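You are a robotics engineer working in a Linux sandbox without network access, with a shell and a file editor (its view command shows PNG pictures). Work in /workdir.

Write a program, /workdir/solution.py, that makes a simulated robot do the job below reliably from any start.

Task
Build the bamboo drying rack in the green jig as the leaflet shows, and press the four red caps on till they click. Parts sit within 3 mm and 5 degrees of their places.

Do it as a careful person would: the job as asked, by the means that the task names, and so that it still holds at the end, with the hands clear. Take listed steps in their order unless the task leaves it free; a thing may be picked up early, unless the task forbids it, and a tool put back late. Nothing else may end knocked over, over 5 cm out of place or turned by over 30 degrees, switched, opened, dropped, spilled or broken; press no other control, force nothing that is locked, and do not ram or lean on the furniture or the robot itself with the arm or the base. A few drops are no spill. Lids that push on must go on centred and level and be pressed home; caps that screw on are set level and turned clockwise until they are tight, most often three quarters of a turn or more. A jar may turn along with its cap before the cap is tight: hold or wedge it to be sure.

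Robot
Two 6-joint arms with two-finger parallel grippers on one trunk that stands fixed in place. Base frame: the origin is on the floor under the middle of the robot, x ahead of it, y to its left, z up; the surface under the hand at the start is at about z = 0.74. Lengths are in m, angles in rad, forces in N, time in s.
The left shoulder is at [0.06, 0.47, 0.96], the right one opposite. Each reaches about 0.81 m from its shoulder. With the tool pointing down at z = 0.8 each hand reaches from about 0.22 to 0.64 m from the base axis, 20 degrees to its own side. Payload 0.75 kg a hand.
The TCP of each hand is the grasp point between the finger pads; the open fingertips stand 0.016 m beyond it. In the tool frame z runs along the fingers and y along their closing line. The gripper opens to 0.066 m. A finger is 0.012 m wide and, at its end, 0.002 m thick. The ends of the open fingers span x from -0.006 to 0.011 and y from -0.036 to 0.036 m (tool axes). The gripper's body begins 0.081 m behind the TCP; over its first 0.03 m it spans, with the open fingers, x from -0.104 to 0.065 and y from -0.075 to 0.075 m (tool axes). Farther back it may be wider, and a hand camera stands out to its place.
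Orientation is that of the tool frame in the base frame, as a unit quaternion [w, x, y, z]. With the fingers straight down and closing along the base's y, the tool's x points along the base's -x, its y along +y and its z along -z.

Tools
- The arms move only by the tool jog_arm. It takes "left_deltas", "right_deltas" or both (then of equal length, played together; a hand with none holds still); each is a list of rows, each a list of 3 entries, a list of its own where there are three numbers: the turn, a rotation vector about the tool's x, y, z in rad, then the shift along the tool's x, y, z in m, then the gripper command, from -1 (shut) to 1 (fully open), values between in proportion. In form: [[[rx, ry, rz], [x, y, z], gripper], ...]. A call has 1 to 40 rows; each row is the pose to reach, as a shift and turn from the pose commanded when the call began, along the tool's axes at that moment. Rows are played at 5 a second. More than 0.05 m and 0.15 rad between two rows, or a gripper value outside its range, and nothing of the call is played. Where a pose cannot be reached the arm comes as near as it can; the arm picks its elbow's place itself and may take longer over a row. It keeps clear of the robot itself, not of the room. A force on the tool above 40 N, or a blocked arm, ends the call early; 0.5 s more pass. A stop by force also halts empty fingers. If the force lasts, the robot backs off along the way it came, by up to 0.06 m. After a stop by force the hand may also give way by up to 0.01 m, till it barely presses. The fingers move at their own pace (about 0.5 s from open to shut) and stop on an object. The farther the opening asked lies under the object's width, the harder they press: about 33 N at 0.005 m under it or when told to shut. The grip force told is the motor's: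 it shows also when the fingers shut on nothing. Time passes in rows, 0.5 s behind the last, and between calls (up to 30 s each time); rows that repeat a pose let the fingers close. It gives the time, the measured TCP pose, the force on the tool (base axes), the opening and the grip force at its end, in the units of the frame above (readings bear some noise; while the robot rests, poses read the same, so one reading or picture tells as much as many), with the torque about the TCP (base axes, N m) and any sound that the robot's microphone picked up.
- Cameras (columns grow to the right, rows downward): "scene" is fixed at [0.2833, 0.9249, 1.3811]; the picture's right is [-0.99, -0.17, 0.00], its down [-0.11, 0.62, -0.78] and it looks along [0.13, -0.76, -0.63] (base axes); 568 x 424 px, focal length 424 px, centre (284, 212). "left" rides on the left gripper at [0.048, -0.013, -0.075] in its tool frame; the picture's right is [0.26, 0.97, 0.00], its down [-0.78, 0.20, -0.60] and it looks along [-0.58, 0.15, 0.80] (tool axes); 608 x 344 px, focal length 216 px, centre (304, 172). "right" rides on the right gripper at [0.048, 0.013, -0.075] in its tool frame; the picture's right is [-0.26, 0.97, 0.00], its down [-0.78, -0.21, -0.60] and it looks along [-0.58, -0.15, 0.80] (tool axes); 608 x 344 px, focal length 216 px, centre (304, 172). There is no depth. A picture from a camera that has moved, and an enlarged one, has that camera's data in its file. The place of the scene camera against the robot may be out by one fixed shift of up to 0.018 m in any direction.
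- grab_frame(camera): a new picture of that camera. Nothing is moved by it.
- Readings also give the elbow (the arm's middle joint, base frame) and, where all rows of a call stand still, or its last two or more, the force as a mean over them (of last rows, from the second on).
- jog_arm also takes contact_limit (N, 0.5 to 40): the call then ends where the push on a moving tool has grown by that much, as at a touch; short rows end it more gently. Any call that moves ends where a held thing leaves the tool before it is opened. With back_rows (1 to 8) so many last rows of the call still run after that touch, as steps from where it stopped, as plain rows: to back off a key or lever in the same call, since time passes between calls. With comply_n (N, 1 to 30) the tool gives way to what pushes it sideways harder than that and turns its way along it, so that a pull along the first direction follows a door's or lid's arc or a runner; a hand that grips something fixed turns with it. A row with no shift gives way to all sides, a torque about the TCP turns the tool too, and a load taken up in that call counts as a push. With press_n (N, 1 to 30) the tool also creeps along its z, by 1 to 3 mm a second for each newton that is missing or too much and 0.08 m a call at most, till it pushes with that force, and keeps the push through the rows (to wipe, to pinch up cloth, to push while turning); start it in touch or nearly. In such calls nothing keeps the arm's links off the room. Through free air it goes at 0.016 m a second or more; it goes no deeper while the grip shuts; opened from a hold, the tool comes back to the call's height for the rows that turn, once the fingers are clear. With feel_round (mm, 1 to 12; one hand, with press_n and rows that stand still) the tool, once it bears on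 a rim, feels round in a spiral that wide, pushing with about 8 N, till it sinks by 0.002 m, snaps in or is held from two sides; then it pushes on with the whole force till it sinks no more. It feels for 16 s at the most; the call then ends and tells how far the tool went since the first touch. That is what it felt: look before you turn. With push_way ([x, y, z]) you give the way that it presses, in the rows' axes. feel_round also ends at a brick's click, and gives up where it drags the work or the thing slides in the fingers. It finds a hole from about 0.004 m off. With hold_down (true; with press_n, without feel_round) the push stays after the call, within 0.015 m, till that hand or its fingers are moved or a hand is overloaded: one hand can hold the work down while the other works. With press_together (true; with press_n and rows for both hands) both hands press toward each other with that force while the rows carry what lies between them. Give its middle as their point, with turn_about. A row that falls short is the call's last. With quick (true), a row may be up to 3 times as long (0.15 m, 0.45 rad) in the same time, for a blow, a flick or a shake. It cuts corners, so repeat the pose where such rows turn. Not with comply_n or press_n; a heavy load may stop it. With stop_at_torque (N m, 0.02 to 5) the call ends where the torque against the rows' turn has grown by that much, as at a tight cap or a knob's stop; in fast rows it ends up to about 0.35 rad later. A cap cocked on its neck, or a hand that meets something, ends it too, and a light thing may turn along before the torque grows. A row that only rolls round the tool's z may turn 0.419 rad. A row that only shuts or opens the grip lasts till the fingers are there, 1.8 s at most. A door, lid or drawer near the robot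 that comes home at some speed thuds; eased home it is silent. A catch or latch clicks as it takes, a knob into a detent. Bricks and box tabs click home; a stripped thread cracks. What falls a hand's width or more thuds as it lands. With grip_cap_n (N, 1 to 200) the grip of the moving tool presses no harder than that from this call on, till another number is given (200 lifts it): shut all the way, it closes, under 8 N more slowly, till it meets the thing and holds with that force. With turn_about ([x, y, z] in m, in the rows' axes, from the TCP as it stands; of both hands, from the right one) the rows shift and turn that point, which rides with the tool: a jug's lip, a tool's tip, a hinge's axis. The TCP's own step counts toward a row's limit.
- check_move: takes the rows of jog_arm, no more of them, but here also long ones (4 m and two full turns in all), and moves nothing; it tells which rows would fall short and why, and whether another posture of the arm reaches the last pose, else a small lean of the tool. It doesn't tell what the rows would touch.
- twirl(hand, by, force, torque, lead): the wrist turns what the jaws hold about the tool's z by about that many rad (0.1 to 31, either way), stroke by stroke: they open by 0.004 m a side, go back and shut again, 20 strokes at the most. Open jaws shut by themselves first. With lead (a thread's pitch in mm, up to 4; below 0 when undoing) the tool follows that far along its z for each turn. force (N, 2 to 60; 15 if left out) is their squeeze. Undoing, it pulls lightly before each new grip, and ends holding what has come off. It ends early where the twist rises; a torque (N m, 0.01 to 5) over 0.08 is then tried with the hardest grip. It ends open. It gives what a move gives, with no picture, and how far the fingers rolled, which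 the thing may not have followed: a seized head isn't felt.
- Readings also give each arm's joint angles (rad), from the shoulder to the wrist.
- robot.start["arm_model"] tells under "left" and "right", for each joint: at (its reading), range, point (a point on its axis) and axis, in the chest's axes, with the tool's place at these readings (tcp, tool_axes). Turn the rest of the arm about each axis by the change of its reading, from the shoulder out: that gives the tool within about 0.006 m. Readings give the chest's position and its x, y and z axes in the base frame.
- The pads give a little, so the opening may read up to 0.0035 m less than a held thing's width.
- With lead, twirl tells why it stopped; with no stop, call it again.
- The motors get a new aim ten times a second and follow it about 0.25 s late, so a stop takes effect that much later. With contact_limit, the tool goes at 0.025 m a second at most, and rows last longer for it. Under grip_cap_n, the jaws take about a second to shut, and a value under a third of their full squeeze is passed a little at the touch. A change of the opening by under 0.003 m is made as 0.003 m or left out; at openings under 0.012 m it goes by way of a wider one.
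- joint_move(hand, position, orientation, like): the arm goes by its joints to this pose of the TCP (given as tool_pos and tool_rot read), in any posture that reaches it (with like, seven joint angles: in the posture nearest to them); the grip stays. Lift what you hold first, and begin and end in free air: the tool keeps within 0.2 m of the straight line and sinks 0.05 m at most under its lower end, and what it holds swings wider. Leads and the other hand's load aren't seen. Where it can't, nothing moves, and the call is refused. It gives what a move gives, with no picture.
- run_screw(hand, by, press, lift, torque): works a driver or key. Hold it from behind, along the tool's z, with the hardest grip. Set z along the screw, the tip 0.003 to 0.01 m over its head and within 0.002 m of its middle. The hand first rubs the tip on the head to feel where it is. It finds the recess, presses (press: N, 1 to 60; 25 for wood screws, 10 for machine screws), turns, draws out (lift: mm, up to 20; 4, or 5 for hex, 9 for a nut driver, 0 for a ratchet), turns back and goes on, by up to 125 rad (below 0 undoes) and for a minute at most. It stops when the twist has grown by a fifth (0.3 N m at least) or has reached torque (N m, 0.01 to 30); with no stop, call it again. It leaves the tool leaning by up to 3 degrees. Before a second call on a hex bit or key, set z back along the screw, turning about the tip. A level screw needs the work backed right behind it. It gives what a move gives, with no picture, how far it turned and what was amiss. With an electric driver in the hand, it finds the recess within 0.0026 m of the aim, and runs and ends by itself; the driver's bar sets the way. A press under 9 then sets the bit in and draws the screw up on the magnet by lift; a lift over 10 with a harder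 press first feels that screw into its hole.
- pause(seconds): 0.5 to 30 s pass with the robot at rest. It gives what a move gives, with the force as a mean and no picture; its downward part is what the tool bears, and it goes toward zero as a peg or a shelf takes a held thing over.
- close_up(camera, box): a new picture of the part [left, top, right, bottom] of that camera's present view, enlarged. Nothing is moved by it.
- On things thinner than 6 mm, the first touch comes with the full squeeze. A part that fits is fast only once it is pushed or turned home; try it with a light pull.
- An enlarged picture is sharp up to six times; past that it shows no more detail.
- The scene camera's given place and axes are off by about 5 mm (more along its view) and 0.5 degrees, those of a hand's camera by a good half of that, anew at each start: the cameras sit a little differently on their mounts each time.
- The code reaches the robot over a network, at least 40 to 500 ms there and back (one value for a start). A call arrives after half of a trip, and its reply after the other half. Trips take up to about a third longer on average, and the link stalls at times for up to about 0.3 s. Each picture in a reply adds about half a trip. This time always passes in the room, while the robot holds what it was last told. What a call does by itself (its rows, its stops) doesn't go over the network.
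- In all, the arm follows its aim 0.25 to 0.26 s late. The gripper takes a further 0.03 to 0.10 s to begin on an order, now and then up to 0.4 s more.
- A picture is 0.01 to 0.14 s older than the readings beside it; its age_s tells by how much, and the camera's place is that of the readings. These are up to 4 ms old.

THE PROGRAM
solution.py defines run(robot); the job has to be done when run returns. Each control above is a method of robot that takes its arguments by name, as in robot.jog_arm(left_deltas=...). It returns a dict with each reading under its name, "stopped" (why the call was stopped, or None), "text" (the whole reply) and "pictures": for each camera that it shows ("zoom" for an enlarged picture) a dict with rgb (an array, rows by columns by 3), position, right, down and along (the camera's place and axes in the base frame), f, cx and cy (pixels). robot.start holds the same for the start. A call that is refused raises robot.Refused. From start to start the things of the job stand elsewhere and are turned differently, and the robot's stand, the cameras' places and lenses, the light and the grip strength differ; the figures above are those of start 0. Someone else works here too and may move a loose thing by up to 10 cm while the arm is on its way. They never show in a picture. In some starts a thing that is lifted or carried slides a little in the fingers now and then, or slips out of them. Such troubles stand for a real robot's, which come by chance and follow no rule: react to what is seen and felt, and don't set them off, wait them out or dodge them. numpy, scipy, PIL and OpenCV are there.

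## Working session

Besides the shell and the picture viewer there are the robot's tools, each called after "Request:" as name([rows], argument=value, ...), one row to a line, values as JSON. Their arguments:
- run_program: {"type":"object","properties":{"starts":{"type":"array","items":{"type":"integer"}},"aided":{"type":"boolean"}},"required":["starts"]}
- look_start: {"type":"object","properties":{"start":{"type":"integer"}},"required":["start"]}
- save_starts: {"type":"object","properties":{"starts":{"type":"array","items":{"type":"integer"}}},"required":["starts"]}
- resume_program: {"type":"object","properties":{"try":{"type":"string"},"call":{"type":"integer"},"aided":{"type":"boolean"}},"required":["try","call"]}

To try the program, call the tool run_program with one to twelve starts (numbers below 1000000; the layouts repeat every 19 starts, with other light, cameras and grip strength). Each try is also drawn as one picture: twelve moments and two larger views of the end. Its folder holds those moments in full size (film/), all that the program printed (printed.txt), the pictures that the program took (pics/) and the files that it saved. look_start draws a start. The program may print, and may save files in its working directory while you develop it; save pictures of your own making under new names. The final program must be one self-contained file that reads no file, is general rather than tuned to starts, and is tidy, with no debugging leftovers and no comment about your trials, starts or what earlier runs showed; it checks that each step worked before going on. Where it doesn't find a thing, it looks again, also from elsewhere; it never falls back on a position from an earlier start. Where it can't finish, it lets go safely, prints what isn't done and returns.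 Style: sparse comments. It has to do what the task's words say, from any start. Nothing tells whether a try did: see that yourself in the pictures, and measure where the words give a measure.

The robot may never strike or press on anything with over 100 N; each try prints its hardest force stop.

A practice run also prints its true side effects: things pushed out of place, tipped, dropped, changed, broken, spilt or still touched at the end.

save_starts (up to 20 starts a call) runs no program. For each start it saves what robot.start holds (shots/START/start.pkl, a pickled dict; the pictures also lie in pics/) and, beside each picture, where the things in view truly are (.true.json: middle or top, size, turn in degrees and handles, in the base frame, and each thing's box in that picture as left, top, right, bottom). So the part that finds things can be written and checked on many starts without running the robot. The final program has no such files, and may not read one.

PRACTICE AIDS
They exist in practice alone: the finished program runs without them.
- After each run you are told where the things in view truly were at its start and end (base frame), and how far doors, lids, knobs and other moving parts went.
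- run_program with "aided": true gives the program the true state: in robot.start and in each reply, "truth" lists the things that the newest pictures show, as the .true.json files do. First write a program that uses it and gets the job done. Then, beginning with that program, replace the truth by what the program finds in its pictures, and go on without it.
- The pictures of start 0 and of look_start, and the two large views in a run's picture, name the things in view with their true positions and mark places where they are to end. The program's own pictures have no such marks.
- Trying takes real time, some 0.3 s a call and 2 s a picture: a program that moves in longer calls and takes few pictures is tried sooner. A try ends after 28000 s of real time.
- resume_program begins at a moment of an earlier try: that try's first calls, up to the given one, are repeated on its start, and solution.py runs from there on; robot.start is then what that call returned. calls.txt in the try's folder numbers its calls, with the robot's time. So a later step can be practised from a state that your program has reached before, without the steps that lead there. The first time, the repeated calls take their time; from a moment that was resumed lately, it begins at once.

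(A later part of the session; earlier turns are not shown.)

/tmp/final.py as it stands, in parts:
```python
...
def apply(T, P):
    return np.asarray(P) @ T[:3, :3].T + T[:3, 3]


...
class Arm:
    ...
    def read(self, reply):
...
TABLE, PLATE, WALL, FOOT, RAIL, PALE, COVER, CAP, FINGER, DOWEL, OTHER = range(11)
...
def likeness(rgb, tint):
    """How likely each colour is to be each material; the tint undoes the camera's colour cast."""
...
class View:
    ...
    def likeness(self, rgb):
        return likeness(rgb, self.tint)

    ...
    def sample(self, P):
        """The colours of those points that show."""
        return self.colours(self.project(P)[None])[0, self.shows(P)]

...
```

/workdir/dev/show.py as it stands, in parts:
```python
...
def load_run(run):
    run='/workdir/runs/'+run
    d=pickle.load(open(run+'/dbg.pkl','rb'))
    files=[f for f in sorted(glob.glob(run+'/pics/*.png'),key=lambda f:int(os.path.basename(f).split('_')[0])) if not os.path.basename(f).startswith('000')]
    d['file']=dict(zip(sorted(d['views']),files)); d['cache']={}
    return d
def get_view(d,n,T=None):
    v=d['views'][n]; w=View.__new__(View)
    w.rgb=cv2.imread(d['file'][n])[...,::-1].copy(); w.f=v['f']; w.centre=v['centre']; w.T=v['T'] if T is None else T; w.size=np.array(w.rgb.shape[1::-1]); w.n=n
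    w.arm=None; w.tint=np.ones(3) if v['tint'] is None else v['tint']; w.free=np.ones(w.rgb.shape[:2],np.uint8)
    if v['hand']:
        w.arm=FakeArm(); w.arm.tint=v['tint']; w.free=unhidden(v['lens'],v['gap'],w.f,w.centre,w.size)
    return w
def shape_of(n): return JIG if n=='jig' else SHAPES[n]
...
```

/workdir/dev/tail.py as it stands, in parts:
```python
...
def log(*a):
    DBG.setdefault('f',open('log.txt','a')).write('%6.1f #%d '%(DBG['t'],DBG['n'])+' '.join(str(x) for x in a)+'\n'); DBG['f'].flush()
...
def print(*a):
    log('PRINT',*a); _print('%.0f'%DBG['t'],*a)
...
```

View /workdir/runs/048_start117/film.png

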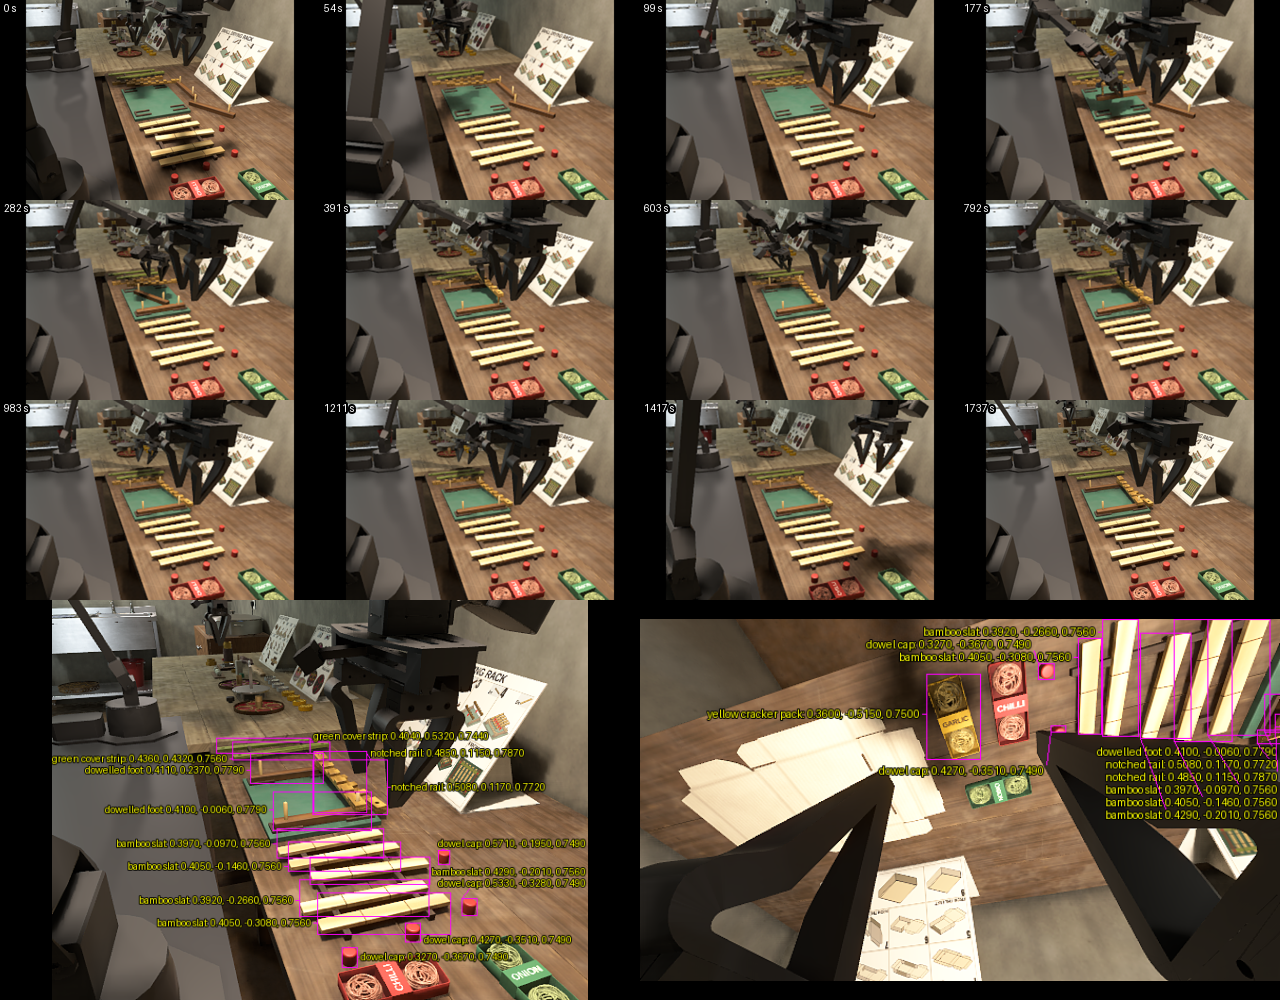

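```bash
cd /workdir; python dev/show.py 048_start117 341 327 269; cat dev/src/e_vision.py
```

```text
# ---------------------------------------------------------------- pictures

PLAIN = 0.04


def camera_pose(picture):
    return pose(square(np.array([picture["right"], picture["down"], picture["along"]]).T), picture["position"])


def unhidden(lens, gap, f, centre, size):
    """The pixels that the fingers leave free."""
    free = np.ones(size[::-1], np.uint8)
    for side in (-1, 1):
        for hull in FINGER_HULLS:
            X = apply(inv(lens), (hull + [0, gap / 2, 0]) * [1, side, 1])
            outline = cv2.convexHull((f * X[:, :2] / np.maximum(X[:, 2:], 1e-3) + centre).astype(np.int32))
            cv2.fillConvexPoly(free, outline, 0)
            cv2.polylines(free, [outline], True, 0, int(2 + f / 70))
    return free


class View:
    """A picture with its camera's true pose and the pixels that the fingers leave free."""

    def __init__(self, picture, arm):
        self.rgb, self.arm = np.asarray(picture["rgb"]), arm
        self.f, self.centre = picture["f"], np.array([picture["cx"], picture["cy"]]) - 0.5
        self.size = np.array(self.rgb.shape[1::-1])
        self.q = arm.solve(camera_pose(picture) @ inv(arm.mount), arm.q)[0]
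        self.load, self.gap = arm.load(self.q), arm.gap
        self.update()
        trace("view", self)

    def tool(self, cal=None):
        return self.arm.fk(self.q + self.arm.bend(self.load, self.arm.cal if cal is None else cal))

    def update(self):
        self.T, self.tint = self.tool() @ self.arm.lens(), self.arm.tint
        self.free = unhidden(self.arm.lens(), self.gap, self.f, self.centre, self.size)

    def likeness(self, rgb):
        return likeness(rgb, self.tint)

    def pixels(self, X):
        return self.f * X[..., :2] / np.maximum(X[..., 2:], 1e-3) + self.centre

    def project(self, P):
        return self.pixels(apply(inv(self.T), P))

    def rays(self, uv):
        return np.c_[(uv - self.centre) / self.f, np.ones(len(uv))] @ self.T[:3, :3].T

    def clear(self, uv):
        inside = ((uv >= 1) & (uv < self.size - 2)).all(-1)
        ij = np.where(inside[..., None], uv + 0.5, 0).astype(int)
        return inside & (self.free[ij[..., 1], ij[..., 0]] > 0)

    def shows(self, P):
        X = apply(inv(self.T), P)
        return self.clear(self.pixels(X)) & (X[..., 2] > 0.02)

    def colours(self, uv):
        return cv2.remap(self.rgb, uv.astype(np.float32), None, cv2.INTER_LINEAR,
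                         borderMode=cv2.BORDER_REPLICATE).astype(np.float32)

    def sample(self, P):
        """The colours of those points that show."""
        return self.colours(self.project(P)[None])[0, self.shows(P)]

    def cast(self, uv, things):
        """What each pixel should show: its depth, and its material plus SHADED on a steep face."""
        rays = self.rays(uv)
        depth, face = np.full(len(uv), np.inf), np.full(len(uv), TABLE)
        for shape, T in things:
            eye, local = apply(inv(T), self.T[:3, 3]), rays @ T[:3, :3]
            near = np.flatnonzero(shape.may_hit(eye, local))
            if len(near):
                d, material, shaded = shape.cast(eye, local[near], T[2, :3])
                face[near] = np.where(d < depth[near], material + SHADED * shaded, face[near])
                depth[near] = np.minimum(d, depth[near])
        return depth, face


def visible(view, P, D, T, things):
    """Those edge points that show in the view, with their pixels and the normals there."""
    X = apply(inv(view.T) @ T, P)
    uv = view.pixels(X)
    keep = np.flatnonzero((X[:, 2] > 0.02) & view.clear(uv))
    keep = keep[view.cast(uv[keep], things)[0] > X[keep, 2] - 0.6 * MM]
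    along = unit(view.project(apply(T, P[keep] + 1e-4 * D[keep])) - uv[keep])
    return P[keep], uv[keep], along[:, ::-1] * [-1, 1], view.f / X[keep, 2]


def profiles(view, uv, normal, reach):
    s = np.arange(-reach - 3, reach + 3.01, 0.5)
    grid = uv[:, None] + normal[:, None] * s[:, None]
    along = normal[:, None, ::-1] * [-1, 1]
    return s[6:-6], sum(view.colours(grid + k * along) for k in (-1, 0, 1)) / 3, view.clear(grid)


def peaks(s, score, strength, least):
    """Where each row of the score is highest, refined on the strength."""
    rows = np.arange(len(score))
    crest = np.zeros(score.shape, bool)
    crest[:, 1:-1] = (strength[:, 1:-1] >= strength[:, :-2]) & (strength[:, 1:-1] >= strength[:, 2:])
    score = score * crest
    j = np.clip((score * np.exp(-0.5 * (s / s[-1]) ** 2)).argmax(1), 1, len(s) - 2)
    a, b, c = (strength[rows, j + k] for k in (-1, 0, 1))
    return s[j] + 0.25 * np.clip((a - c) / (a - 2 * b + c - 1e-6), -2, 2), score[rows, j] > least


def match_outline(view, shape, T, things, reach):
    P, uv, normal, scale = visible(view, *shape.outline(apply(inv(T), view.T[:3, 3])), T, things)
    if not len(P):
        return P, uv, normal, np.zeros(0, bool)
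    pixels = int(np.clip(reach * np.median(scale), 3, 45))
    offsets = np.array([-pixels - 2.5, -2.5, -0.25, 0.25, 2.5, pixels + 2.5])
    probes = (uv + normal * offsets[:, None, None]).reshape(-1, 2)
    depth, face = (a.reshape(6, -1) for a in view.cast(probes, things))
    own = np.abs(depth - view.f / scale) < 0.7 * MM + 3 / scale
    alone = view.cast(probes[2 * len(P):4 * len(P)], [(shape, T)])[0].reshape(2, -1)
    own[2:4] |= np.isfinite(alone) & (alone <= depth[2:4]) & np.isinf(alone[::-1])
    rank = own * (1 + (face < SHADED) + 2 * np.isin(face, (PLATE, PALE, DOWEL)))
    rank[(face == PLATE) & (shape is JIG)] = 5
    flip = rank[3] > rank[2]
    level = apply(inv(T), view.T[:3, 3] + view.rays(probes) * np.minimum(depth, 9).reshape(-1, 1))[:, 2].reshape(6, -1)
    face, level = np.where(flip, face[::-1], face), np.where(flip, level[::-1], level)
    normal = np.where(flip[:, None], -normal, normal)
    inner, outer = face[2], face[3]
    crease = outer == inner + SHADED
    keep = (inner != outer) & (face[1] == inner) & (rank[2:4].max(0) > 0) & (inner != TABLE)
    keep &= (inner < SHADED) | (face[0] == inner) & (outer != inner - SHADED)
    keep &= np.where(crease, level[3] < P[:, 2], face[4] % SHADED == outer % SHADED)
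    keep &= view.clear(uv + 3 * normal) & view.clear(uv - 3 * normal)
    P, uv, normal, inner, crease = P[keep], uv[keep], normal[keep], inner[keep], crease[keep]
    if not len(P):
        return P, uv, normal, np.zeros(0, bool)
    s, colour, clear = profiles(view, uv, normal, pixels)
    like = view.likeness(colour)
    mine = np.take_along_axis(like, inner[:, None, None] % SHADED, 2)[..., 0]
    light = np.log(colour[..., 1] + 10)
    slope = norm(colour[:, 8:-4] - colour[:, 4:-8], axis=2) / (norm(colour[:, 6:-6], axis=2) + 30)
    darker = np.clip((light[:, 1:-11] - light[:, 11:-1]) / 0.4, 0, 1) * crease[:, None]
    differs = np.maximum(1 - mine[:, 11:-1], darker) - like[:, 11:-1, FINGER]
    brown = like[:, 1:-11, [TABLE, FOOT, DOWEL]].sum(2) * np.isin(inner, (FOOT, DOWEL))[:, None]
    plain = 0.4 * np.minimum(brown, 1) * np.clip(slope / PLAIN - 1, 0, 1)
    fits = np.maximum(mine[:, 1:-11] * differs, plain) * clear[:, 1:-11] * clear[:, 11:-1]
    at, good = peaks(s, np.sqrt(slope) * fits * (fits > 0.15), slope, 0.04)
    use = good | (inner < SHADED)
    return P[use], (uv + normal * at[:, None])[use], normal[use], good[use]


def match_mark(view, mark, is_hole, T, things, reach):
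    """Matches the rim of a hole or the dark line of a bamboo node."""
    P, uv, normal, scale = visible(view, *mark, T, things)
    if len(P) < 5 or scale.min() < 1200:
        return P[:0], uv[:0], normal[:0], np.zeros(0, bool)
    if is_hole:
        middle = view.project(apply(T, mark[0].mean(0)))
        normal = normal * np.sign(((uv - middle) * normal).sum(1))[:, None]
    s, colour, clear = profiles(view, uv, normal, int(np.clip(reach * np.median(scale), 3, 20)))
    light = np.log(colour[..., 1] + 10)
    if is_hole:
        strength = light[:, 8:-4] - light[:, 4:-8]
        strength = strength * colour[:, 6:-6, 1] / colour[..., 1].max(1, keepdims=True).clip(1)
    else:
        light = cv2.GaussianBlur(light, (0, 0), max(0.8, np.median(scale) * 0.8 * MM), sigmaY=0.01)
        strength = np.minimum(light[:, :-12], light[:, 12:]) - light[:, 6:-6]
    at, good = peaks(s, strength * clear[:, 6:-6], strength, 0.08 if is_hole else 0.025)
    use = good | clear[:, len(s) // 2:len(s) // 2 + 13].all(1) & (not is_hole)
    return P[use], (uv + normal * at[:, None])[use], normal[use], good[use]


class Fit:
    """The pose of a shape that best explains some views, given a guess and its spread along the shape's axes.

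    The spread is that of the pivot. Each camera may be off by the slack, and its edges may bleed a little.
    Riders move with the shape, others only hide it.
    """

    def __init__(self, shape, guess, views, spread, others=(), reaches=(6, 3, 1.5, 1), start=None,
                 slack=0.01 * MM, riders=(), pivot=(0, 0, 0)):
        pieces = [(shape, np.eye(4))] + [(rider, inv(guess) @ T) for rider, T in riders]
        prior = np.diag(np.r_[spread, [slack, slack, slack, 0.4] * len(views)] ** -2)
        lever = np.eye(len(prior))
        lever[:3, 3:6] = np.cross(np.eye(3), pivot).T
        prior = lever.T @ prior @ lever
        self.T = guess if start is None else start
        errors = np.zeros((len(views), 4))
        for reach in np.array(reaches) * MM:
            matches = [self.match(view, pieces, shift(*error[:3]) @ self.T, list(others), reach)
                       for view, error in zip(views, errors)]
            for step in range(5):
                H, g = prior.copy(), -prior @ np.r_[untwist(inv(guess) @ self.T), errors.ravel()]
                self.support = 0
                for i, (view, (P, uv, normal, bleed, _)) in enumerate(zip(views, matches)):
                    M = inv(view.T) @ shift(*errors[i, :3]) @ self.T
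                    X = apply(M, P)
                    miss = ((uv - view.pixels(X)) * normal).sum(1) - bleed * errors[i, 3]
                    scale = view.f / X[:, 2]
                    push = np.c_[normal, -(normal * X[:, :2]).sum(1) / X[:, 2]] * scale[:, None] @ M[:3, :3]
                    J = np.zeros((len(P), len(prior)))
                    J[:, :6] = np.c_[push, np.cross(P, push)]
                    J[:, 6 + 4 * i:10 + 4 * i] = np.c_[push @ self.T[:3, :3].T, bleed]
                    noise = np.hypot(0.4, 0.15 * MM * scale)
                    width = np.maximum(1.5 * noise, reach * scale * 0.55 ** (step + 1))
                    w = 1 / (1 + (miss / width) ** 2) ** 2 / noise ** 2 / (1 + len(P) / 40)
                    H += J.T @ (J * w[:, None])
                    g += J.T @ (w * miss)
                    self.support += (np.abs(miss) < 2.5 * noise).sum()
                change = np.linalg.solve(H, g)
                self.T = self.T @ twist(change[:6])
                errors += change[6:].reshape(-1, 4)
        self.share = self.support / max(sum(m[4] for m in matches), 1)
        self.covariance = np.linalg.inv(H)[:6, :6]
        trace("fit", self, pieces, views, matches, errors)

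    @staticmethod
    def match(view, pieces, T, others, reach):
        things, found = [(shape, T @ offset) for shape, offset in pieces], []
        for i, (shape, offset) in enumerate(pieces):
            everything = things + others
            kinds = [(match_outline(view, *things[i], everything, reach), 1)]
            if reach < 6 * MM:
                kinds += [(match_mark(view, mark, True, things[i][1], everything, reach), -1) for mark in shape.holes]
                kinds += [(match_mark(view, mark, False, things[i][1], everything, reach), 0) for mark in shape.nodes]
            for (P, uv, normal, good), bleed in kinds:
                found.append((apply(offset, P), uv, normal, np.full(len(P), bleed), good))
        *columns, good = (np.concatenate(column) for column in zip(*found))
        return *(column[good] for column in columns), len(good)


class Chart:
    """What the views show on a level plane: the likeness to each material, cell by cell."""

    def __init__(self, corner, size, z, cell):
        self.corner, self.cell = np.array(corner), cell
        i, j = np.mgrid[:int(size[0] / cell), :int(size[1] / cell)]
        self.points = np.dstack([corner[0] + i * cell, corner[1] + j * cell, z + 0 * i])
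        self.sum = np.zeros(i.shape + (OTHER + 1,), np.float32)
        self.weight = np.zeros(i.shape, np.float32)

    def add(self, view):
        X = apply(inv(view.T), self.points)
        uv = view.pixels(X)
        seen = view.clear(uv) & (X[..., 2] > 0.02)
        sight = view.T[:3, 3] - self.points[seen]
        steep = np.clip(sight[:, 2] / norm(sight, axis=1), 0, 1)
        like = view.likeness(view.colours(uv)[seen])
        weight = (np.minimum(view.f / X[seen, 2] / 500, 2) * steep ** 2) ** 2 * (1 - 0.9 * like[:, FINGER])
        self.sum[seen] += like * weight[:, None]
        self.weight[seen] += weight

    def evidence(self, *materials):
        return (2 * self.sum[..., list(materials)].sum(2) - self.weight) / (self.weight + 0.01)

    def rectangles(self, evidence, length, width, rim, turns):
        """For each cell, the best match with a rectangle that has a rim of something else, and its heading."""
        n = int((np.hypot(length, width) / 2 + rim) / self.cell) + 2
        x, y = np.mgrid[-n:n + 1, -n:n + 1] * self.cell
        best, turned = np.full(evidence.shape, -9.0), np.zeros(evidence.shape)
        for a in turns:
            out = np.maximum(np.abs(x * np.cos(a) + y * np.sin(a)) - length / 2,
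                             np.abs(y * np.cos(a) - x * np.sin(a)) - width / 2)
            inside, around = out < 0, (out > rim / 4) & (out < rim)
            kernel = (inside / inside.sum() - around / around.sum()).astype(np.float32) / 2
            score = cv2.filter2D(evidence, -1, kernel, borderType=cv2.BORDER_CONSTANT)
            turned[score > best] = a
            best = np.maximum(best, score)
        return best, turned
```

View /workdir/pics/a.png

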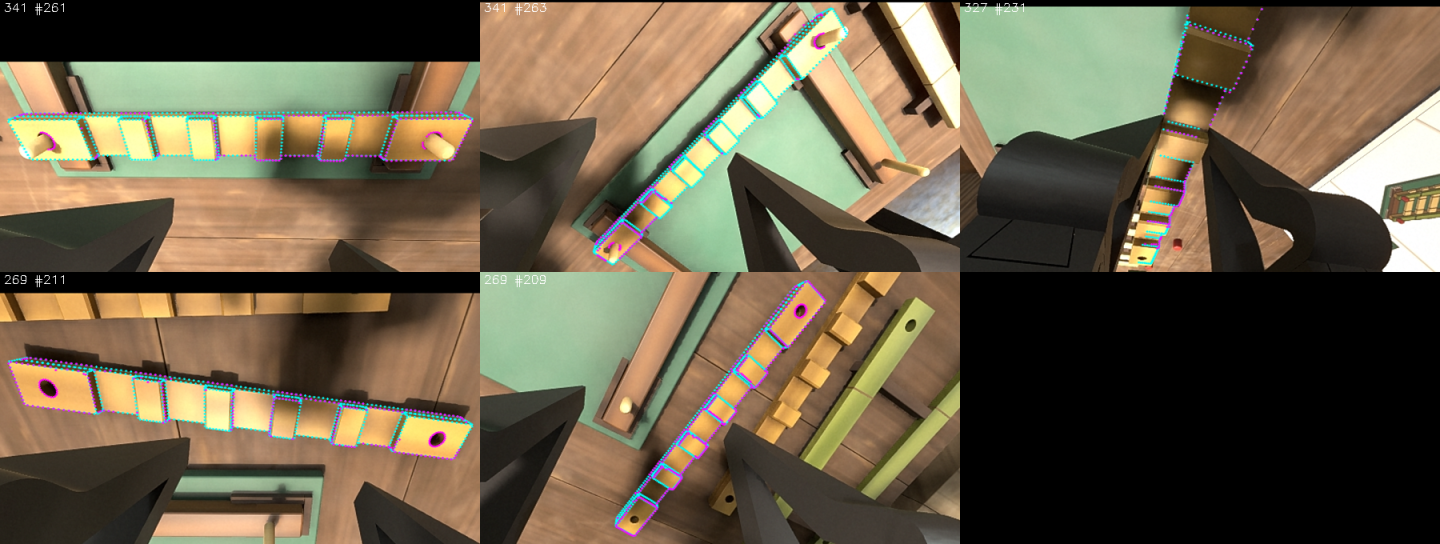

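```bash
cd /workdir; cat dev/src/d_colour.py; sed -n 1,162p dev/src/e_world.py; cat dev/show.py; cat dev/label.py | head -60
```

```text
# ---------------------------------------------------------------- colours

PLATE_COLOUR = np.array([0.75, 1, 0.77])
TABLE_REDNESS = 1.285
TINTS = np.exp([(red, 0, blue) for red in np.arange(-2, 3) * 0.12 for blue in np.arange(-2, 3) * 0.1])
# Material; mean and spread of log red/green, log blue/green and log green; how the two ratios go together.
COLOURS = [
    (TABLE, (0.23, -0.29, 4.4), (0.02, 0.026, 0.4), -0.2),
    (TABLE, (0.26, -0.33, 4.2), (0.024, 0.03, 0.6), -0.4),
    (PLATE, (-0.27, -0.24, 4.7), (0.045, 0.025, 0.5), 0.5),
    (WALL, (0.19, -0.22, 4.1), (0.035, 0.035, 0.45), -0.4),
    (FOOT, (0.335, -0.42, 4.3), (0.034, 0.06, 0.45), -0.7),
    (RAIL, (0.26, -0.62, 4.7), (0.03, 0.09, 0.4), -0.6),
    (PALE, (0.19, -0.45, 4.9), (0.028, 0.045, 0.35), -0.6),
    (PALE, (0.1, -0.35, 5.42), (0.06, 0.07, 0.09), -0.8),
    (PALE, (0.02, -0.2, 5.55), (0.05, 0.1, 0.04), 0),
    (COVER, (-0.02, -0.63, 4.85), (0.028, 0.11, 0.4), 0.3),
    (CAP, (0.96, -0.21, 4.1), (0.16, 0.07, 0.5), 0),
    (CAP, (0.58, -0.1, 4.95), (0.13, 0.04, 0.16), -0.5),
    (FINGER, (0.03, -0.07, 3.7), (0.04, 0.05, 0.55), -0.4),
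]


def likeness(rgb, tint):
    """How likely each colour is to be each material; the tint undoes the camera's colour cast."""
    c = (rgb * tint + 8).astype(np.float32)
    light = np.log(c[..., 1])
    red, blue = np.log(c[..., 0]) - light, np.log(c[..., 2]) - light
    grain = (1.5 / c[..., 1]) ** 2
    like = np.zeros(light.shape + (OTHER + 1,), np.float32)
    like[..., OTHER] = 4
    for material, mean, spread, link in COLOURS:
        a, b = red - mean[0], blue - mean[1]
        aa, bb, ab = spread[0] ** 2 + grain, spread[1] ** 2 + grain, link * spread[0] * spread[1]
        det = aa * bb - ab * ab
        far = (a * a * bb + b * b * aa - 2 * a * b * ab) / det + ((light - mean[2]) / spread[2]) ** 2
        like[..., material] += (1 + far / 7) ** -5 / np.sqrt(det) / spread[2]
    like /= like.sum(-1, keepdims=True)
    like[..., DOWEL] = like[..., PALE] + like[..., RAIL]
    return like


# ---------------------------------------------------------------- parts

class Part:
    def __init__(self, kind, T):
        self.kind, self.shape, self.T = kind, SHAPES[kind], T
        self.seat = None

    @property
    def placed(self):
        return self.seat is not None

    @property
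    def middle(self):
        return apply(self.T, [0, 0, self.shape.height / 2])


def crest(shape, T):
    """Points along the face that is up."""
    if not quarters(T):
        return shape.core
    return shape.core * [1, 0, 0] + [0, 0, 0.004] + T[2, :3] * [0, shape.bounds[1, 1] - MM, 0.003]


def resemblance(views, points, material, thing, others):
    """How many of a thing's points of that material the views show, and how well their colour fits each material."""
    P = apply(thing[1], points)
    shown, total = np.zeros(len(P)), np.zeros(OTHER + 1)
    for view in views:
        uv = view.project(P)
        depth, face = view.cast(uv, [thing])
        seen = view.shows(P) & (face == material) & (depth <= view.cast(uv, others)[0])
        total += view.likeness(view.colours(uv[None])[0])[seen].sum(0)
        shown += seen
    total[RAIL] += 0.6 * total[PALE]
    return (shown > 0).mean(), total / max(shown.sum(), 1)


def lengthwise(views, shape, T, others):
    """By how much the shape has to slide along itself for the colours to fit best."""
    points, material = (shape.pegs, DOWEL) if len(shape.pegs) else (crest(shape, T), shape.material)
    steps = np.arange(-25, 26) * 2 * MM
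    P, score = apply(T, points + steps[:, None, None] * [1, 0, 0]), -20 * np.abs(steps)
    for view in views:
        uv, depth = view.project(P), apply(inv(view.T), P)[..., 2]
        in_front = view.cast(uv.reshape(-1, 2), others)[0].reshape(depth.shape) > depth - 2 * MM
        score += (view.shows(P) * in_front * (view.likeness(view.colours(uv))[..., material] - 0.3)).sum(1)
    return steps[score.argmax()]


def hollow(views, T):
    """Whether the end that should be a cap's top shows the hole."""
    for view in views:
        if unit(view.T[:3, 3] - T[:3, 3]) @ T[:3, 2] > 0.2 and view.shows(apply(T, [0, 0, 0.018])):
            rings = apply(T, [circle(0, radius, 0.018)[0] for radius in (0.002, 0.006)])
            inner, outer = np.median(view.colours(view.project(rings))[..., 0], axis=1)
            trace("hollow", inner, outer)
            if inner < 0.7 * outer:
                return True
    return False


def best_views(views, shape, T, count):
    """Views that show the shape large, from above and from different sides."""
    P = apply(T, shape.core)
    sights = unit(np.array([view.T[:3, 3] - T[:3, 3] for view in views]))
    worth = np.array([view.shows(P) * np.sqrt(view.f) / norm(view.T[:3, 3] - T[:3, 3]) for view in views])
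    worth *= sights[:, 2:] ** 4
    chosen, covered = [], np.zeros(len(P))
    while len(chosen) < count and worth.any():
        i = int((np.sqrt(covered + worth) - np.sqrt(covered)).sum(1).argmax())
        chosen.append(views[i])
        covered += worth[i]
        worth *= np.minimum(norm(sights - sights[i], axis=1, keepdims=True) / 0.3 + 0.02, 1) ** 2
        worth[i] = 0
    return chosen


def nearby(things, T, radius=0.3):
    return [(shape, S) for shape, S in things if norm(S[:2, 3] - T[:2, 3]) < radius]


def loose_spread(kind, height):
    if kind == "cap":
        return np.array([0.01, 0.01, height, 1e-3, 1e-3, 0.5])
    roll = 0.3 if kind in THIN else 0.1 if kind == "foot" else 5 * height
    return np.array([0.015, 0.01, height, roll, 8 * height, 0.06])


def as_it_lies(spread, T):
    return spread[[0, 2, 1, 3, 5, 4]] if quarters(T) % 2 else spread


def stands_out(views, shape, T, others):
    """False where it is as bright beside the part as on it, as on a sheet of paper."""
    for side in (-1, 1):
        ratios = []
        for view in best_views(views, shape, T, 3):
            on = view.project(apply(T, crest(shape, T)))
            beside = view.project(apply(lying(T, shape, 0), shape.core * [1, 0, 1] + [0, side * 0.019, 0]))
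            use = view.clear(on) & view.clear(beside) & (view.cast(beside, others + [(shape, T)])[1] == TABLE)
            light = view.colours(np.array([on, beside]))[:, use, 1] + 1
            ratios += list(light[1] / light[0])
        if len(ratios) > 10 and np.median(ratios) > 0.85:
            return False
    return True


def best_fit(kind, guess, views, others, slack, height):
    """Tries the part as guessed, then slid along, leaning and tipped over."""
    shape, spread = SHAPES[kind], loose_spread(kind, height)
    level = np.minimum(spread, [1, 1, 1, 0.01, 0.003, 1])

    def better(best, T, spread, roll=0.0, gain=0.03, kept=0.8, reaches=(9, 5, 2.5, 1.5)):
        if best and best.share + gain > 0.97:
            return best
        fit = Fit(shape, T, views, as_it_lies(spread, T), others, reaches, rolled(T, shape, roll), slack)
        return fit if not best or fit.share > best.share + gain and fit.support > kept * best.support else best

    guess = lying(guess, shape, quarters(guess))
    best = better(better(None, guess, level), guess, level, reaches=(3, 1.5, 1.5))
    if kind == "cap":
        upright = lying(guess, shape, 0)
        tipped = [upright] + [lying(upright @ pose(rz(k * np.pi / 4)), shape, 1) for k in range(4)]
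    else:
        slid = guess @ shift((inv(guess) @ best.T)[0, 3] + lengthwise(views, shape, best.T, others))
        if norm((slid - best.T)[:2, 3] @ guess[:2, 0]) > 3 * MM:
            best, first = better(best, slid, level, kept=0.9), best
            guess = guess if best is first else slid
        if kind == "rail":
            for slid in (best.T @ shift(-NOTCH_PITCH), best.T @ shift(NOTCH_PITCH)):
                best = better(best, lying(slid, shape, quarters(slid)), level, kept=0.9)
        for roll in {"rail": (0,), "foot": (0, -0.3, 0.3)}.get(kind, (0, -0.7, 0.7)):
            best = better(best, guess, spread, roll)
        tipped = [lying(guess, shape, turns) for turns in ((0, 1) if kind in THIN else (0, 1, -1))
                  if turns != quarters(guess)]
    for T in tipped:
        best = better(best, T, spread, gain=0.08, kept=0.7)
    return best


def confirm(kind, guess, views, others, slack, height):
    """Fits a part near the guess, whose height is as doubtful as given; gives its pose if the views bear it out."""
    shape, others = SHAPES[kind], nearby(others, guess)
    views = best_views(views, shape, guess, 3)
    if not views:
        return None
    best = best_fit(kind, guess, views, others, slack, height)
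    T = best.T
    shown, colours = resemblance(views, crest(shape, T), shape.material, (shape, T), others)
    colour = colours[shape.material]
    trace("confirm", kind, best, shown, colour)
    good = shown > 0.5 and best.share > 0.4 and (colour + best.share > 1.15 or best.share > 0.8 and colour > 0.12)
    if kind == "foot":
        pegs = resemblance(views, shape.pegs, DOWEL, (shape, T), others)[1][DOWEL]
        good = shown > 0.5 and pegs > 0.3 and best.share + pegs + min(colour, 0.4) > 1.4
    if kind == "cap" and hollow(views, T) or kind in THIN and T[2, 2] < -0.5:
        T = rolled(T, shape, np.pi)
    return T if good else None


# usage: show.py RUN fit ids... [c = class map]
exec(open('/workdir/dev/lib.py').read())
def load_run(run):
    run='/workdir/runs/'+run
    d=pickle.load(open(run+'/dbg.pkl','rb'))
    files=[f for f in sorted(glob.glob(run+'/pics/*.png'),key=lambda f:int(os.path.basename(f).split('_')[0])) if not os.path.basename(f).startswith('000')]
    d['file']=dict(zip(sorted(d['views']),files)); d['cache']={}
    return d
def get_view(d,n,T=None):
    v=d['views'][n]; w=View.__new__(View)
    w.rgb=cv2.imread(d['file'][n])[...,::-1].copy(); w.f=v['f']; w.centre=v['centre']; w.T=v['T'] if T is None else T; w.size=np.array(w.rgb.shape[1::-1]); w.n=n
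    w.arm=None; w.tint=np.ones(3) if v['tint'] is None else v['tint']; w.free=np.ones(w.rgb.shape[:2],np.uint8)
    if v['hand']:
        w.arm=FakeArm(); w.arm.tint=v['tint']; w.free=unhidden(v['lens'],v['gap'],w.f,w.centre,w.size)
    return w
def shape_of(n): return JIG if n=='jig' else SHAPES[n]
if __name__=='__main__':
    d=load_run(sys.argv[1]); ims=[]; cm='c' in sys.argv
    for a in sys.argv[2:]:
        if a=='c': continue
        if a[0]=='#': ims.append(get_view(d,int(a[1:])).rgb); continue
        f=d['fits'][int(a)]
        for (n,T,_,_),m,e in zip(f['views'],f['matches'],f['errors']):
            im=overlay(get_view(d,n,T),shape_of(f['pieces'][0][0]),shift(*e[:3])@f['T'],(None,m),cm=cm)
            cv2.putText(im,'%s #%d'%(a,n),(4,14),0,.5,(255,255,255)); ims.append(im)
    save(ims,cols=2 if len(ims)<5 else 3,scale=1 if len(ims)<5 else .8)
exec(open('/workdir/dev/lib.py').read())
rng=np.random.default_rng(0)
out=[]
for path in sorted(glob.glob('runs/01[01]_start*')):
    d=load_views(path); s=int(path.split('start')[1])
    things=[(JIG,d['jig'])]; bad=[]
    for t in d['truth']:
        if t['name'] in KIND and t.get('tilt',0)<2:
            k,T=truth_pose(t); things.append((SHAPES[k],T))
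        elif 'size' in t: bad.append(t)
    for vi,v in enumerate(d['views']):
        if v.hand is None: continue
        uv=rng.uniform([2,2],v.size-3,(12000,2)).round()
        free=v.clear(uv)
        dep,m=v.cast(uv,things)
        rays=v.rays(uv); tt=(0.74-v.T[2,3])/np.minimum(rays[:,2],-1e-3); P=v.T[:3,3]+rays*tt[:,None]
        r=np.maximum(2,0.0035*v.f/np.minimum(dep,tt))[:,None]
        ok=free.copy()
        for o in((1,0),(0,1),(-1,0),(0,-1),(.7,.7),(-.7,.7),(.7,-.7),(-.7,-.7)):
            ok&=v.cast(uv+r*o,things)[1]==m
        j=d['jig'][:3,3]
        ont=(P[:,0]>j[0]-0.13)&(P[:,0]<j[0]+0.24)&(P[:,1]>j[1]-0.47)&(P[:,1]<j[1]+0.36)
        for t in bad:
            q=(P-t['centre'])@rz(t['yaw']*DEG); ont&=~((abs(q[:,0])<t['size'][0]/2+0.03)&(abs(q[:,1])<t['size'][1]/2+0.03))
        ok&=(m!=TABLE)|ont
        er=cv2.erode(1-v.free,np.ones((25,25),np.uint8))[uv[:,1].astype(int),uv[:,0].astype(int)]>0
        rgb=cv2.blur(v.rgb,(2,2))[uv[:,1].astype(int),uv[:,0].astype(int)]
        keep=ok&((m>PLATE)|(rng.random(len(m))<0.15))
        out.append(dict(start=s,hand=v.hand,vi=vi,rgb=rgb[keep],m=m[keep]))
pickle.dump(out,open('dev/lab.pkl','wb'))
```

```bash
cd /workdir; sed -n 75,181p dev/src/f_calib.py; ls dev/gm*.py; cat dev/gm2.py; cat dev/lib.py | head -50
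```

```text
            found.append((score[at], pose(rz(turned[at]), chart.points[at])))
        return max(found, key=lambda f: f[0])

    def find_jig(self):
        best = 0.3
        for arm in self.arms.values():
            for y in (0.15, 0.35, 0):
                self.take_over(arm)
                self.travel(arm, pose(DOWN, (0.3, arm.side * y, self.table + 0.33)), self.table + 0.2)
                score, T = self.spot_jig(arm.picture())
                trace("spot", score, T)
                if score > best:
                    best, self.jig = score, T
                if best > 0.5:
                    return
        if self.jig is None:
            raise Missing("the green jig was not found")

    def sight_jig(self, view, guess, reaches):
        """Measures the jig's pose in the view, and the camera's colour cast on its plate and the table around it."""
        colour = view.sample(apply(guess, ON_PLATE)).clip(1)
        if len(colour) < 30:
            return None
        view.tint = PLATE_COLOUR / np.median(colour / colour[:, 1:2], axis=0)
        fit = Fit(JIG, guess, [view], FREE_SPREAD, reaches=reaches)
        if fit.share < 0.6 or fit.support < 100:
            return None
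        colour = view.sample(apply(fit.T, AROUND_PLATE)) * view.tint + 8
        if len(colour) > 100:
            view.tint[0] *= np.clip(TABLE_REDNESS / np.median(colour[:, 0] / colour[:, 1]), 0.95, 1.05)
        floor = np.diag(np.r_[[0.15 * MM] * 3, [0.03 * DEG] * 3] ** 2)
        return view, inv(view.T) @ fit.T, np.linalg.cholesky(np.linalg.inv(fit.covariance + floor)).T

    def adjust(self):
        """Solves for the jig's pose and both arms' errors from all sightings."""
        arms = list(self.arms.values())

        def unpack(v):
            cals = {arm.hand: CAL_MEAN + CAL_SPREAD * v[4 + 16 * i:20 + 16 * i] for i, arm in enumerate(arms)}
            return pose(rz(v[3] / 100), v[:3] / 100), cals

        def misses(v):
            jig, cals = unpack(v)
            out = [v[4:]]
            for view, seen, weight in self.sightings:
                cal = cals[view.arm.hand]
                e = weight @ untwist(inv(jig) @ view.tool(cal) @ view.arm.lens(cal) @ seen)
                out.append(e * (1 + e @ e / 25) ** -0.25)
            return np.concatenate(out)

        v = np.concatenate([100 * self.jig[:3, 3], [100 * heading(self.jig)]]
                           + [(arm.cal - CAL_MEAN) / CAL_SPREAD for arm in arms])
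        result = least_squares(misses, v, max_nfev=8, ftol=1e-3)
        self.jig, cals = unpack(result.x)
        for arm in arms:
            arm.cal = cals[arm.hand]
            arm.tint = np.median([view.tint for view, *_ in self.sightings if view.arm is arm] or [arm.tint], axis=0)
        self.table = self.jig[2, 3] - PLATE_HEIGHT
        trace("adjust", self, result)

    def calibration_poses(self, arm, count):
        random = np.random.default_rng(0)
        options = []
        for _ in range(1500):
            yaw, lean = -arm.side * random.uniform(-0.6, 2.0), random.uniform(-0.45, 0.6)
            target = apply(self.jig, np.r_[random.uniform(-0.04, 0.04, 2), 0])
            distance, sight = random.uniform(0.22, 0.55), (-0.42, random.uniform(-0.1, 0.1), 0.9)
            T = self.viewpoint(arm, target, yaw, lean, distance, sight)
            if T is not None:
                options.append((T, arm.posture(T) * [2, 1.5, 1.5, 1.5, 1, 0.7], norm(T[:3, 3] - target)))
            if len(options) == 120:
                break
        if not options:
            raise Trouble("the jig is out of sight")
        chosen = [min(options, key=lambda o: abs(o[2] - 0.3) + norm(rotvec(o[0][:3, :3] @ DOWN)) / 5)]
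        while len(chosen) < count:
            chosen.append(max(options, key=lambda o: min(norm(o[1] - c[1]) for c in chosen) / (0.15 + o[2])))
        tour = [chosen.pop(0)]
        while chosen:
            tour.append(chosen.pop(int(np.argmin([norm(c[1] - tour[-1][1]) for c in chosen]))))
        return [T for T, _, _ in tour]

    def calibrate(self):
        corners = np.array([(x, y, 0) for x in (-0.115, 0.115) for y in (-0.155, 0.155)])
        views = []
        for arm in sorted(self.arms.values(), key=lambda a: norm(a.shoulder - self.jig[:3, 3])):
            self.take_over(arm)
            seen = 0
            for T in self.calibration_poses(arm, 12):
                self.travel(arm, T, self.table + 0.12)
                view = self.frame(arm, apply(self.jig, corners), 14 if seen > 1 else 45)
                views.append(view)
                sighting = self.sight_jig(view, self.jig, (12, 6, 3, 1.5)) if seen else None
                sighting = sighting or self.sight_jig(view, self.spot_jig(view)[1], (25, 15, 8, 4, 2, 1.5))
                if sighting:
                    self.sightings.append(sighting)
                    seen += 1
                    if seen in (1, 2, 4, 7):
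                        self.adjust()
            if seen < 4:
                raise Trouble(f"the {arm.hand} camera could not make out the jig")
        self.adjust()
        for view in views:
            view.update()
        self.sightings = [s for s in (self.sight_jig(view, self.jig, (3, 1.5)) for view in views) if s]
        self.adjust()

dev/gm.py
dev/gm2.py
exec(open('dev/lib.py').read())
z=np.load('dev/X.npz');X,m=z['X'],z['m']
l=np.log(X+8);F=np.c_[l[:,0]-l[:,1],l[:,2]-l[:,1],l[:,1]]
names='TABLE PLATE WALL FOOT DOWEL RAIL SLAT COVER CAP FINGER'.split()
rng=np.random.default_rng(0)
rows=[]
for k,n in((TABLE,1),(PLATE,1),(WALL,1),(FOOT,2),(RAIL,2),(SLAT,3),(COVER,2),(CAP,1),(FINGER,1)):
    f=F[m==k]; f=f[rng.choice(len(f),20000)]
    if k==CAP: f=f[f[:,0]>0.5]
    if k==SLAT: # weight shaded faces up
        sh=F[(m==k)]; sh=sh[(sh[:,2]<5.15)&(sh[:,0]<.3)&(sh[:,1]<-.36)&(sh[:,1]>-.62)]; f=np.vstack([f,sh[rng.choice(len(sh),8000)]])
    q=np.argsort(np.argsort(f[:,2]))*n//len(f); r=np.eye(n)[q]; w=np.ones_like(r)
    for it in range(40):
        P=[];W=[];par=[]
        for j in range(n):
            ww=r[:,j]*w[:,j]; mu=ww@f/ww.sum(); C=((f-mu).T*ww)@(f-mu)/r[:,j].sum()
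            d2=(((f-mu)@np.linalg.inv(C))*(f-mu)).sum(1)
            P.append(r[:,j].mean()*(1+d2/6)**-4.5/np.sqrt(np.linalg.det(C)));W.append(9/(6+d2));par.append((r[:,j].mean(),mu,C))
        r=np.array(P).T;r/=r.sum(1,keepdims=True);w=np.array(W).T
    for pi,mu,C in par:
        o=[2,1,0];Lc=np.linalg.cholesky(C[np.ix_(o,o)])
        print('%-6s %.2f'%(names[k],pi),mu.round(2),np.sqrt(np.diag(C)).round(3),[round(C[a,b]/np.sqrt(C[a,a]*C[b,b]),2) for a,b in((0,1),(0,2),(1,2))])
import pickle,glob,sys,os
import numpy as np
np.set_printoptions(precision=4,suppress=True,linewidth=200)
def trace(*a): pass
_src=''.join(open(f).read() for f in sorted(glob.glob('/workdir/dev/src/*.py')))
exec(compile(_src,'src','exec'))
def load_views(path):
    d=pickle.load(open(path+'/views.pkl','rb'))
    vs=[]
    for v in d['views']:
        w=View.__new__(View); w.__dict__.update(v); w.arm=None; w.size=np.array(w.rgb.shape[1::-1]); vs.append(w)
    d['views']=vs
    return d
KIND={'dowelled foot':'foot','notched rail':'rail','green cover strip':'cover','bamboo slat':'slat','dowel cap':'cap'}
def truth_pose(t):
    k=KIND[t['name']]; h={'foot':.054}.get(k,SHAPES[k].height)
    return k,pose(rz((t['yaw']+(90 if k=='foot' else 0))*DEG),np.array(t['centre'])-[0,0,h/2])
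def save(ims,name='a',cols=3,scale=1):
    H=max(i.shape[0] for i in ims);W=max(i.shape[1] for i in ims)
    rows=(len(ims)+cols-1)//cols
    o=np.zeros((rows*H,min(cols,len(ims))*W,3),np.uint8)
    for j,i in enumerate(ims): o[j//cols*H:j//cols*H+i.shape[0],j%cols*W:j%cols*W+i.shape[1]]=i
    if scale!=1: o=cv2.resize(o,None,fx=scale,fy=scale,interpolation=cv2.INTER_AREA if scale<1 else cv2.INTER_LINEAR)
    cv2.imwrite('/workdir/pics/%s.png'%name,o[...,::-1])
class FakeArm: pass
def add_tint(d):
    for h in HANDS:
        a=FakeArm(); a.hand=h; cs=[]
        for v in d['views'][:d['n0']]:
            if v.hand==h:
                P=apply(d['jig'],[(x,y,0) for x in np.linspace(-.1,.1,12) for y in np.linspace(-.09,.09,12)])
                uv=v.project(P); cs.append(v.colours(uv[None])[0][v.clear(uv)])
        c=np.vstack(cs); a.tint=PLATE_COLOUR/np.median(c/c[:,1:2].clip(1),0)
        for v in d['views']:
            if v.hand==h: v.arm=a
PAL=np.array([(90,70,60),(0,150,150),(90,90,255),(255,90,0),(255,220,0),(255,255,255),(0,255,0),(255,0,100),(0,0,0),(0,0,0),(160,0,255)],float)
def classmap(v): return (v.likeness(cv2.blur(v.rgb,(2,2)).astype(np.float32))@PAL).astype(np.uint8)
def overlay(view,shape,T,match=None,S=4,size=(600,340),cm=False,others=()):
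    P,uv,normal,scale=visible(view,*shape.outline(apply(inv(T),view.T[:3,3])),T,[(shape,T)]+list(others))
    if not len(uv): return np.zeros((size[1],size[0],3),np.uint8)
    c=(uv.min(0)+uv.max(0))/2
    S=min(S,*(np.array(size)/(uv.max(0)-uv.min(0)+20)))
    M=np.array([[S,0,size[0]/2-S*c[0]],[0,S,size[1]/2-S*c[1]]])
    im=cv2.warpAffine(classmap(view) if cm else view.rgb,M,size,flags=cv2.INTER_CUBIC)
    for p in uv: cv2.circle(im,tuple(((M@[*p,1])*8).round().astype(int)),6,(0,255,255),-1,cv2.LINE_AA,3)
    if match is not None:
        for p in match[1]: cv2.circle(im,tuple(((M@[*p,1])*8).round().astype(int)),6,(255,0,255),-1,cv2.LINE_AA,3)
    return im
```

```bash
cd /workdir; cat > dev/t_rail.py <<'EOF'
exec(open('/workdir/dev/show.py').read().split("if __name__")[0])
np.set_printoptions(precision=2,suppress=True)
d=load_run(sys.argv[1])
for a in sys.argv[2:]:
    f=d['fits'][int(a)]
    for (n,T,_,_) in f['views']:
        v=get_view(d,n,T); sh=shape_of(f['pieces'][0][0])
        c=v.sample(apply(f['T'],sh.core))
        like=v.likeness(c)
        print('fit',a,'view',n,d['views'][n]['hand'],'tint',v.tint)
        o=np.argsort(c[:,1])
        for i in o[np.linspace(0,len(o)-1,7).astype(int)]:
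            l=np.log(c[i]*v.tint+8); print('   ',c[i].round(),np.array([l[0]-l[1],l[2]-l[1],l[1]]),'rail %.2f pale %.2f table %.2f other %.2f'%tuple(like[i,[RAIL,PALE,TABLE,OTHER]]))
EOF
python dev/t_rail.py 048_start117 341 269; python dev/show.py 048_start117 341 327 269 c; grep -n "^TABLE\|SHADED *=" dev/src/*.py
```

```text
fit 341 view 261 left tint [0.99 1.   0.97]
    [94. 63. 23.] [ 0.35 -0.85  4.26] rail 0.75 pale 0.00 table 0.00 other 0.25
    [127.  97.  68.] [ 0.24 -0.35  4.65] rail 0.01 pale 0.01 table 0.94 other 0.00
    [178. 134.  69.] [ 0.26 -0.64  4.96] rail 0.99 pale 0.01 table 0.00 other 0.01
    [254. 191. 109.] [ 0.26 -0.56  5.29] rail 0.67 pale 0.31 table 0.00 other 0.01
    [255. 226. 130.] [ 0.1  -0.55  5.46] rail 0.01 pale 0.64 table 0.00 other 0.29
    [253. 253. 167.] [-0.01 -0.43  5.56] rail 0.00 pale 0.89 table 0.00 other 0.01
    [255. 255. 184.] [-0.01 -0.34  5.57] rail 0.00 pale 0.99 table 0.00 other 0.00
fit 341 view 263 left tint [0.99 1.   0.97]
    [59. 41. 16.] [ 0.3  -0.73  3.89] rail 0.89 pale 0.00 table 0.00 other 0.11
    [162. 113.  57.] [ 0.33 -0.65  4.8 ] rail 0.92 pale 0.02 table 0.00 other 0.06
    [198. 165. 129.] [ 0.16 -0.26  5.15] rail 0.02 pale 0.10 table 0.29 other 0.06
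    [255. 234. 151.] [ 0.07 -0.45  5.49] rail 0.00 pale 0.94 table 0.00 other 0.03
    [254. 254. 203.] [-0.01 -0.24  5.57] rail 0.00 pale 1.00 table 0.00 other 0.00
    [255. 255. 197.] [-0.01 -0.28  5.57] rail 0.00 pale 1.00 table 0.00 other 0.00
    [255. 255. 199.] [-0.01 -0.27  5.57] rail 0.00 pale 1.00 table 0.00 other 0.00
fit 269 view 211 left tint [0.99 1.   0.97]
    [86. 54. 11.] [ 0.4  -1.2   4.13] rail 0.01 pale 0.00 table 0.00 other 0.99
    [213. 159.  92.] [ 0.27 -0.54  5.12] rail 0.73 pale 0.26 table 0.00 other 0.01
    [247. 185. 105.] [ 0.26 -0.56  5.26] rail 0.74 pale 0.25 table 0.00 other 0.01
    [253. 192. 112.] [ 0.25 -0.54  5.3 ] rail 0.50 pale 0.48 table 0.00 other 0.01
    [255. 214. 117.] [ 0.16 -0.6   5.4 ] rail 0.14 pale 0.46 table 0.00 other 0.39
    [255. 227. 158.] [ 0.1  -0.37  5.46] rail 0.00 pale 1.00 table 0.00 other 0.00
    [255. 246. 172.] [ 0.02 -0.37  5.54] rail 0.00 pale 0.98 table 0.00 other 0.00
fit 269 view 209 left tint [0.99 1.   0.97]
    [57. 43. 20.] [ 0.23 -0.62  3.93] rail 0.90 pale 0.04 table 0.00 other 0.06
    [140.  95.  39.] [ 0.35 -0.81  4.63] rail 0.86 pale 0.00 table 0.00 other 0.14
    [204. 146.  73.] [ 0.31 -0.67  5.04] rail 0.97 pale 0.01 table 0.00 other 0.02
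    [216. 159.  83.] [ 0.28 -0.63  5.12] rail 0.97 pale 0.02 table 0.00 other 0.01
    [229. 169.  84.] [ 0.28 -0.68  5.18] rail 0.98 pale 0.01 table 0.00 other 0.01
    [246. 183.  91.] [ 0.27 -0.68  5.25] rail 0.98 pale 0.01 table 0.00 other 0.02
    [255. 202. 102.] [ 0.21 -0.67  5.35] rail 0.78 pale 0.06 table 0.00 other 0.16
dev/src/c_shapes.py:4:TABLE, PLATE, WALL, FOOT, RAIL, PALE, COVER, CAP, FINGER, DOWEL, OTHER = range(11)
dev/src/c_shapes.py:5:SHADED = 16
dev/src/d_colour.py:6:TABLE_REDNESS = 1.285
dev/src/e_vision.py:134:    keep &= np.where(crease, level[3] < P[:, 2], face[4] % SHADED == outer % SHADED)
```

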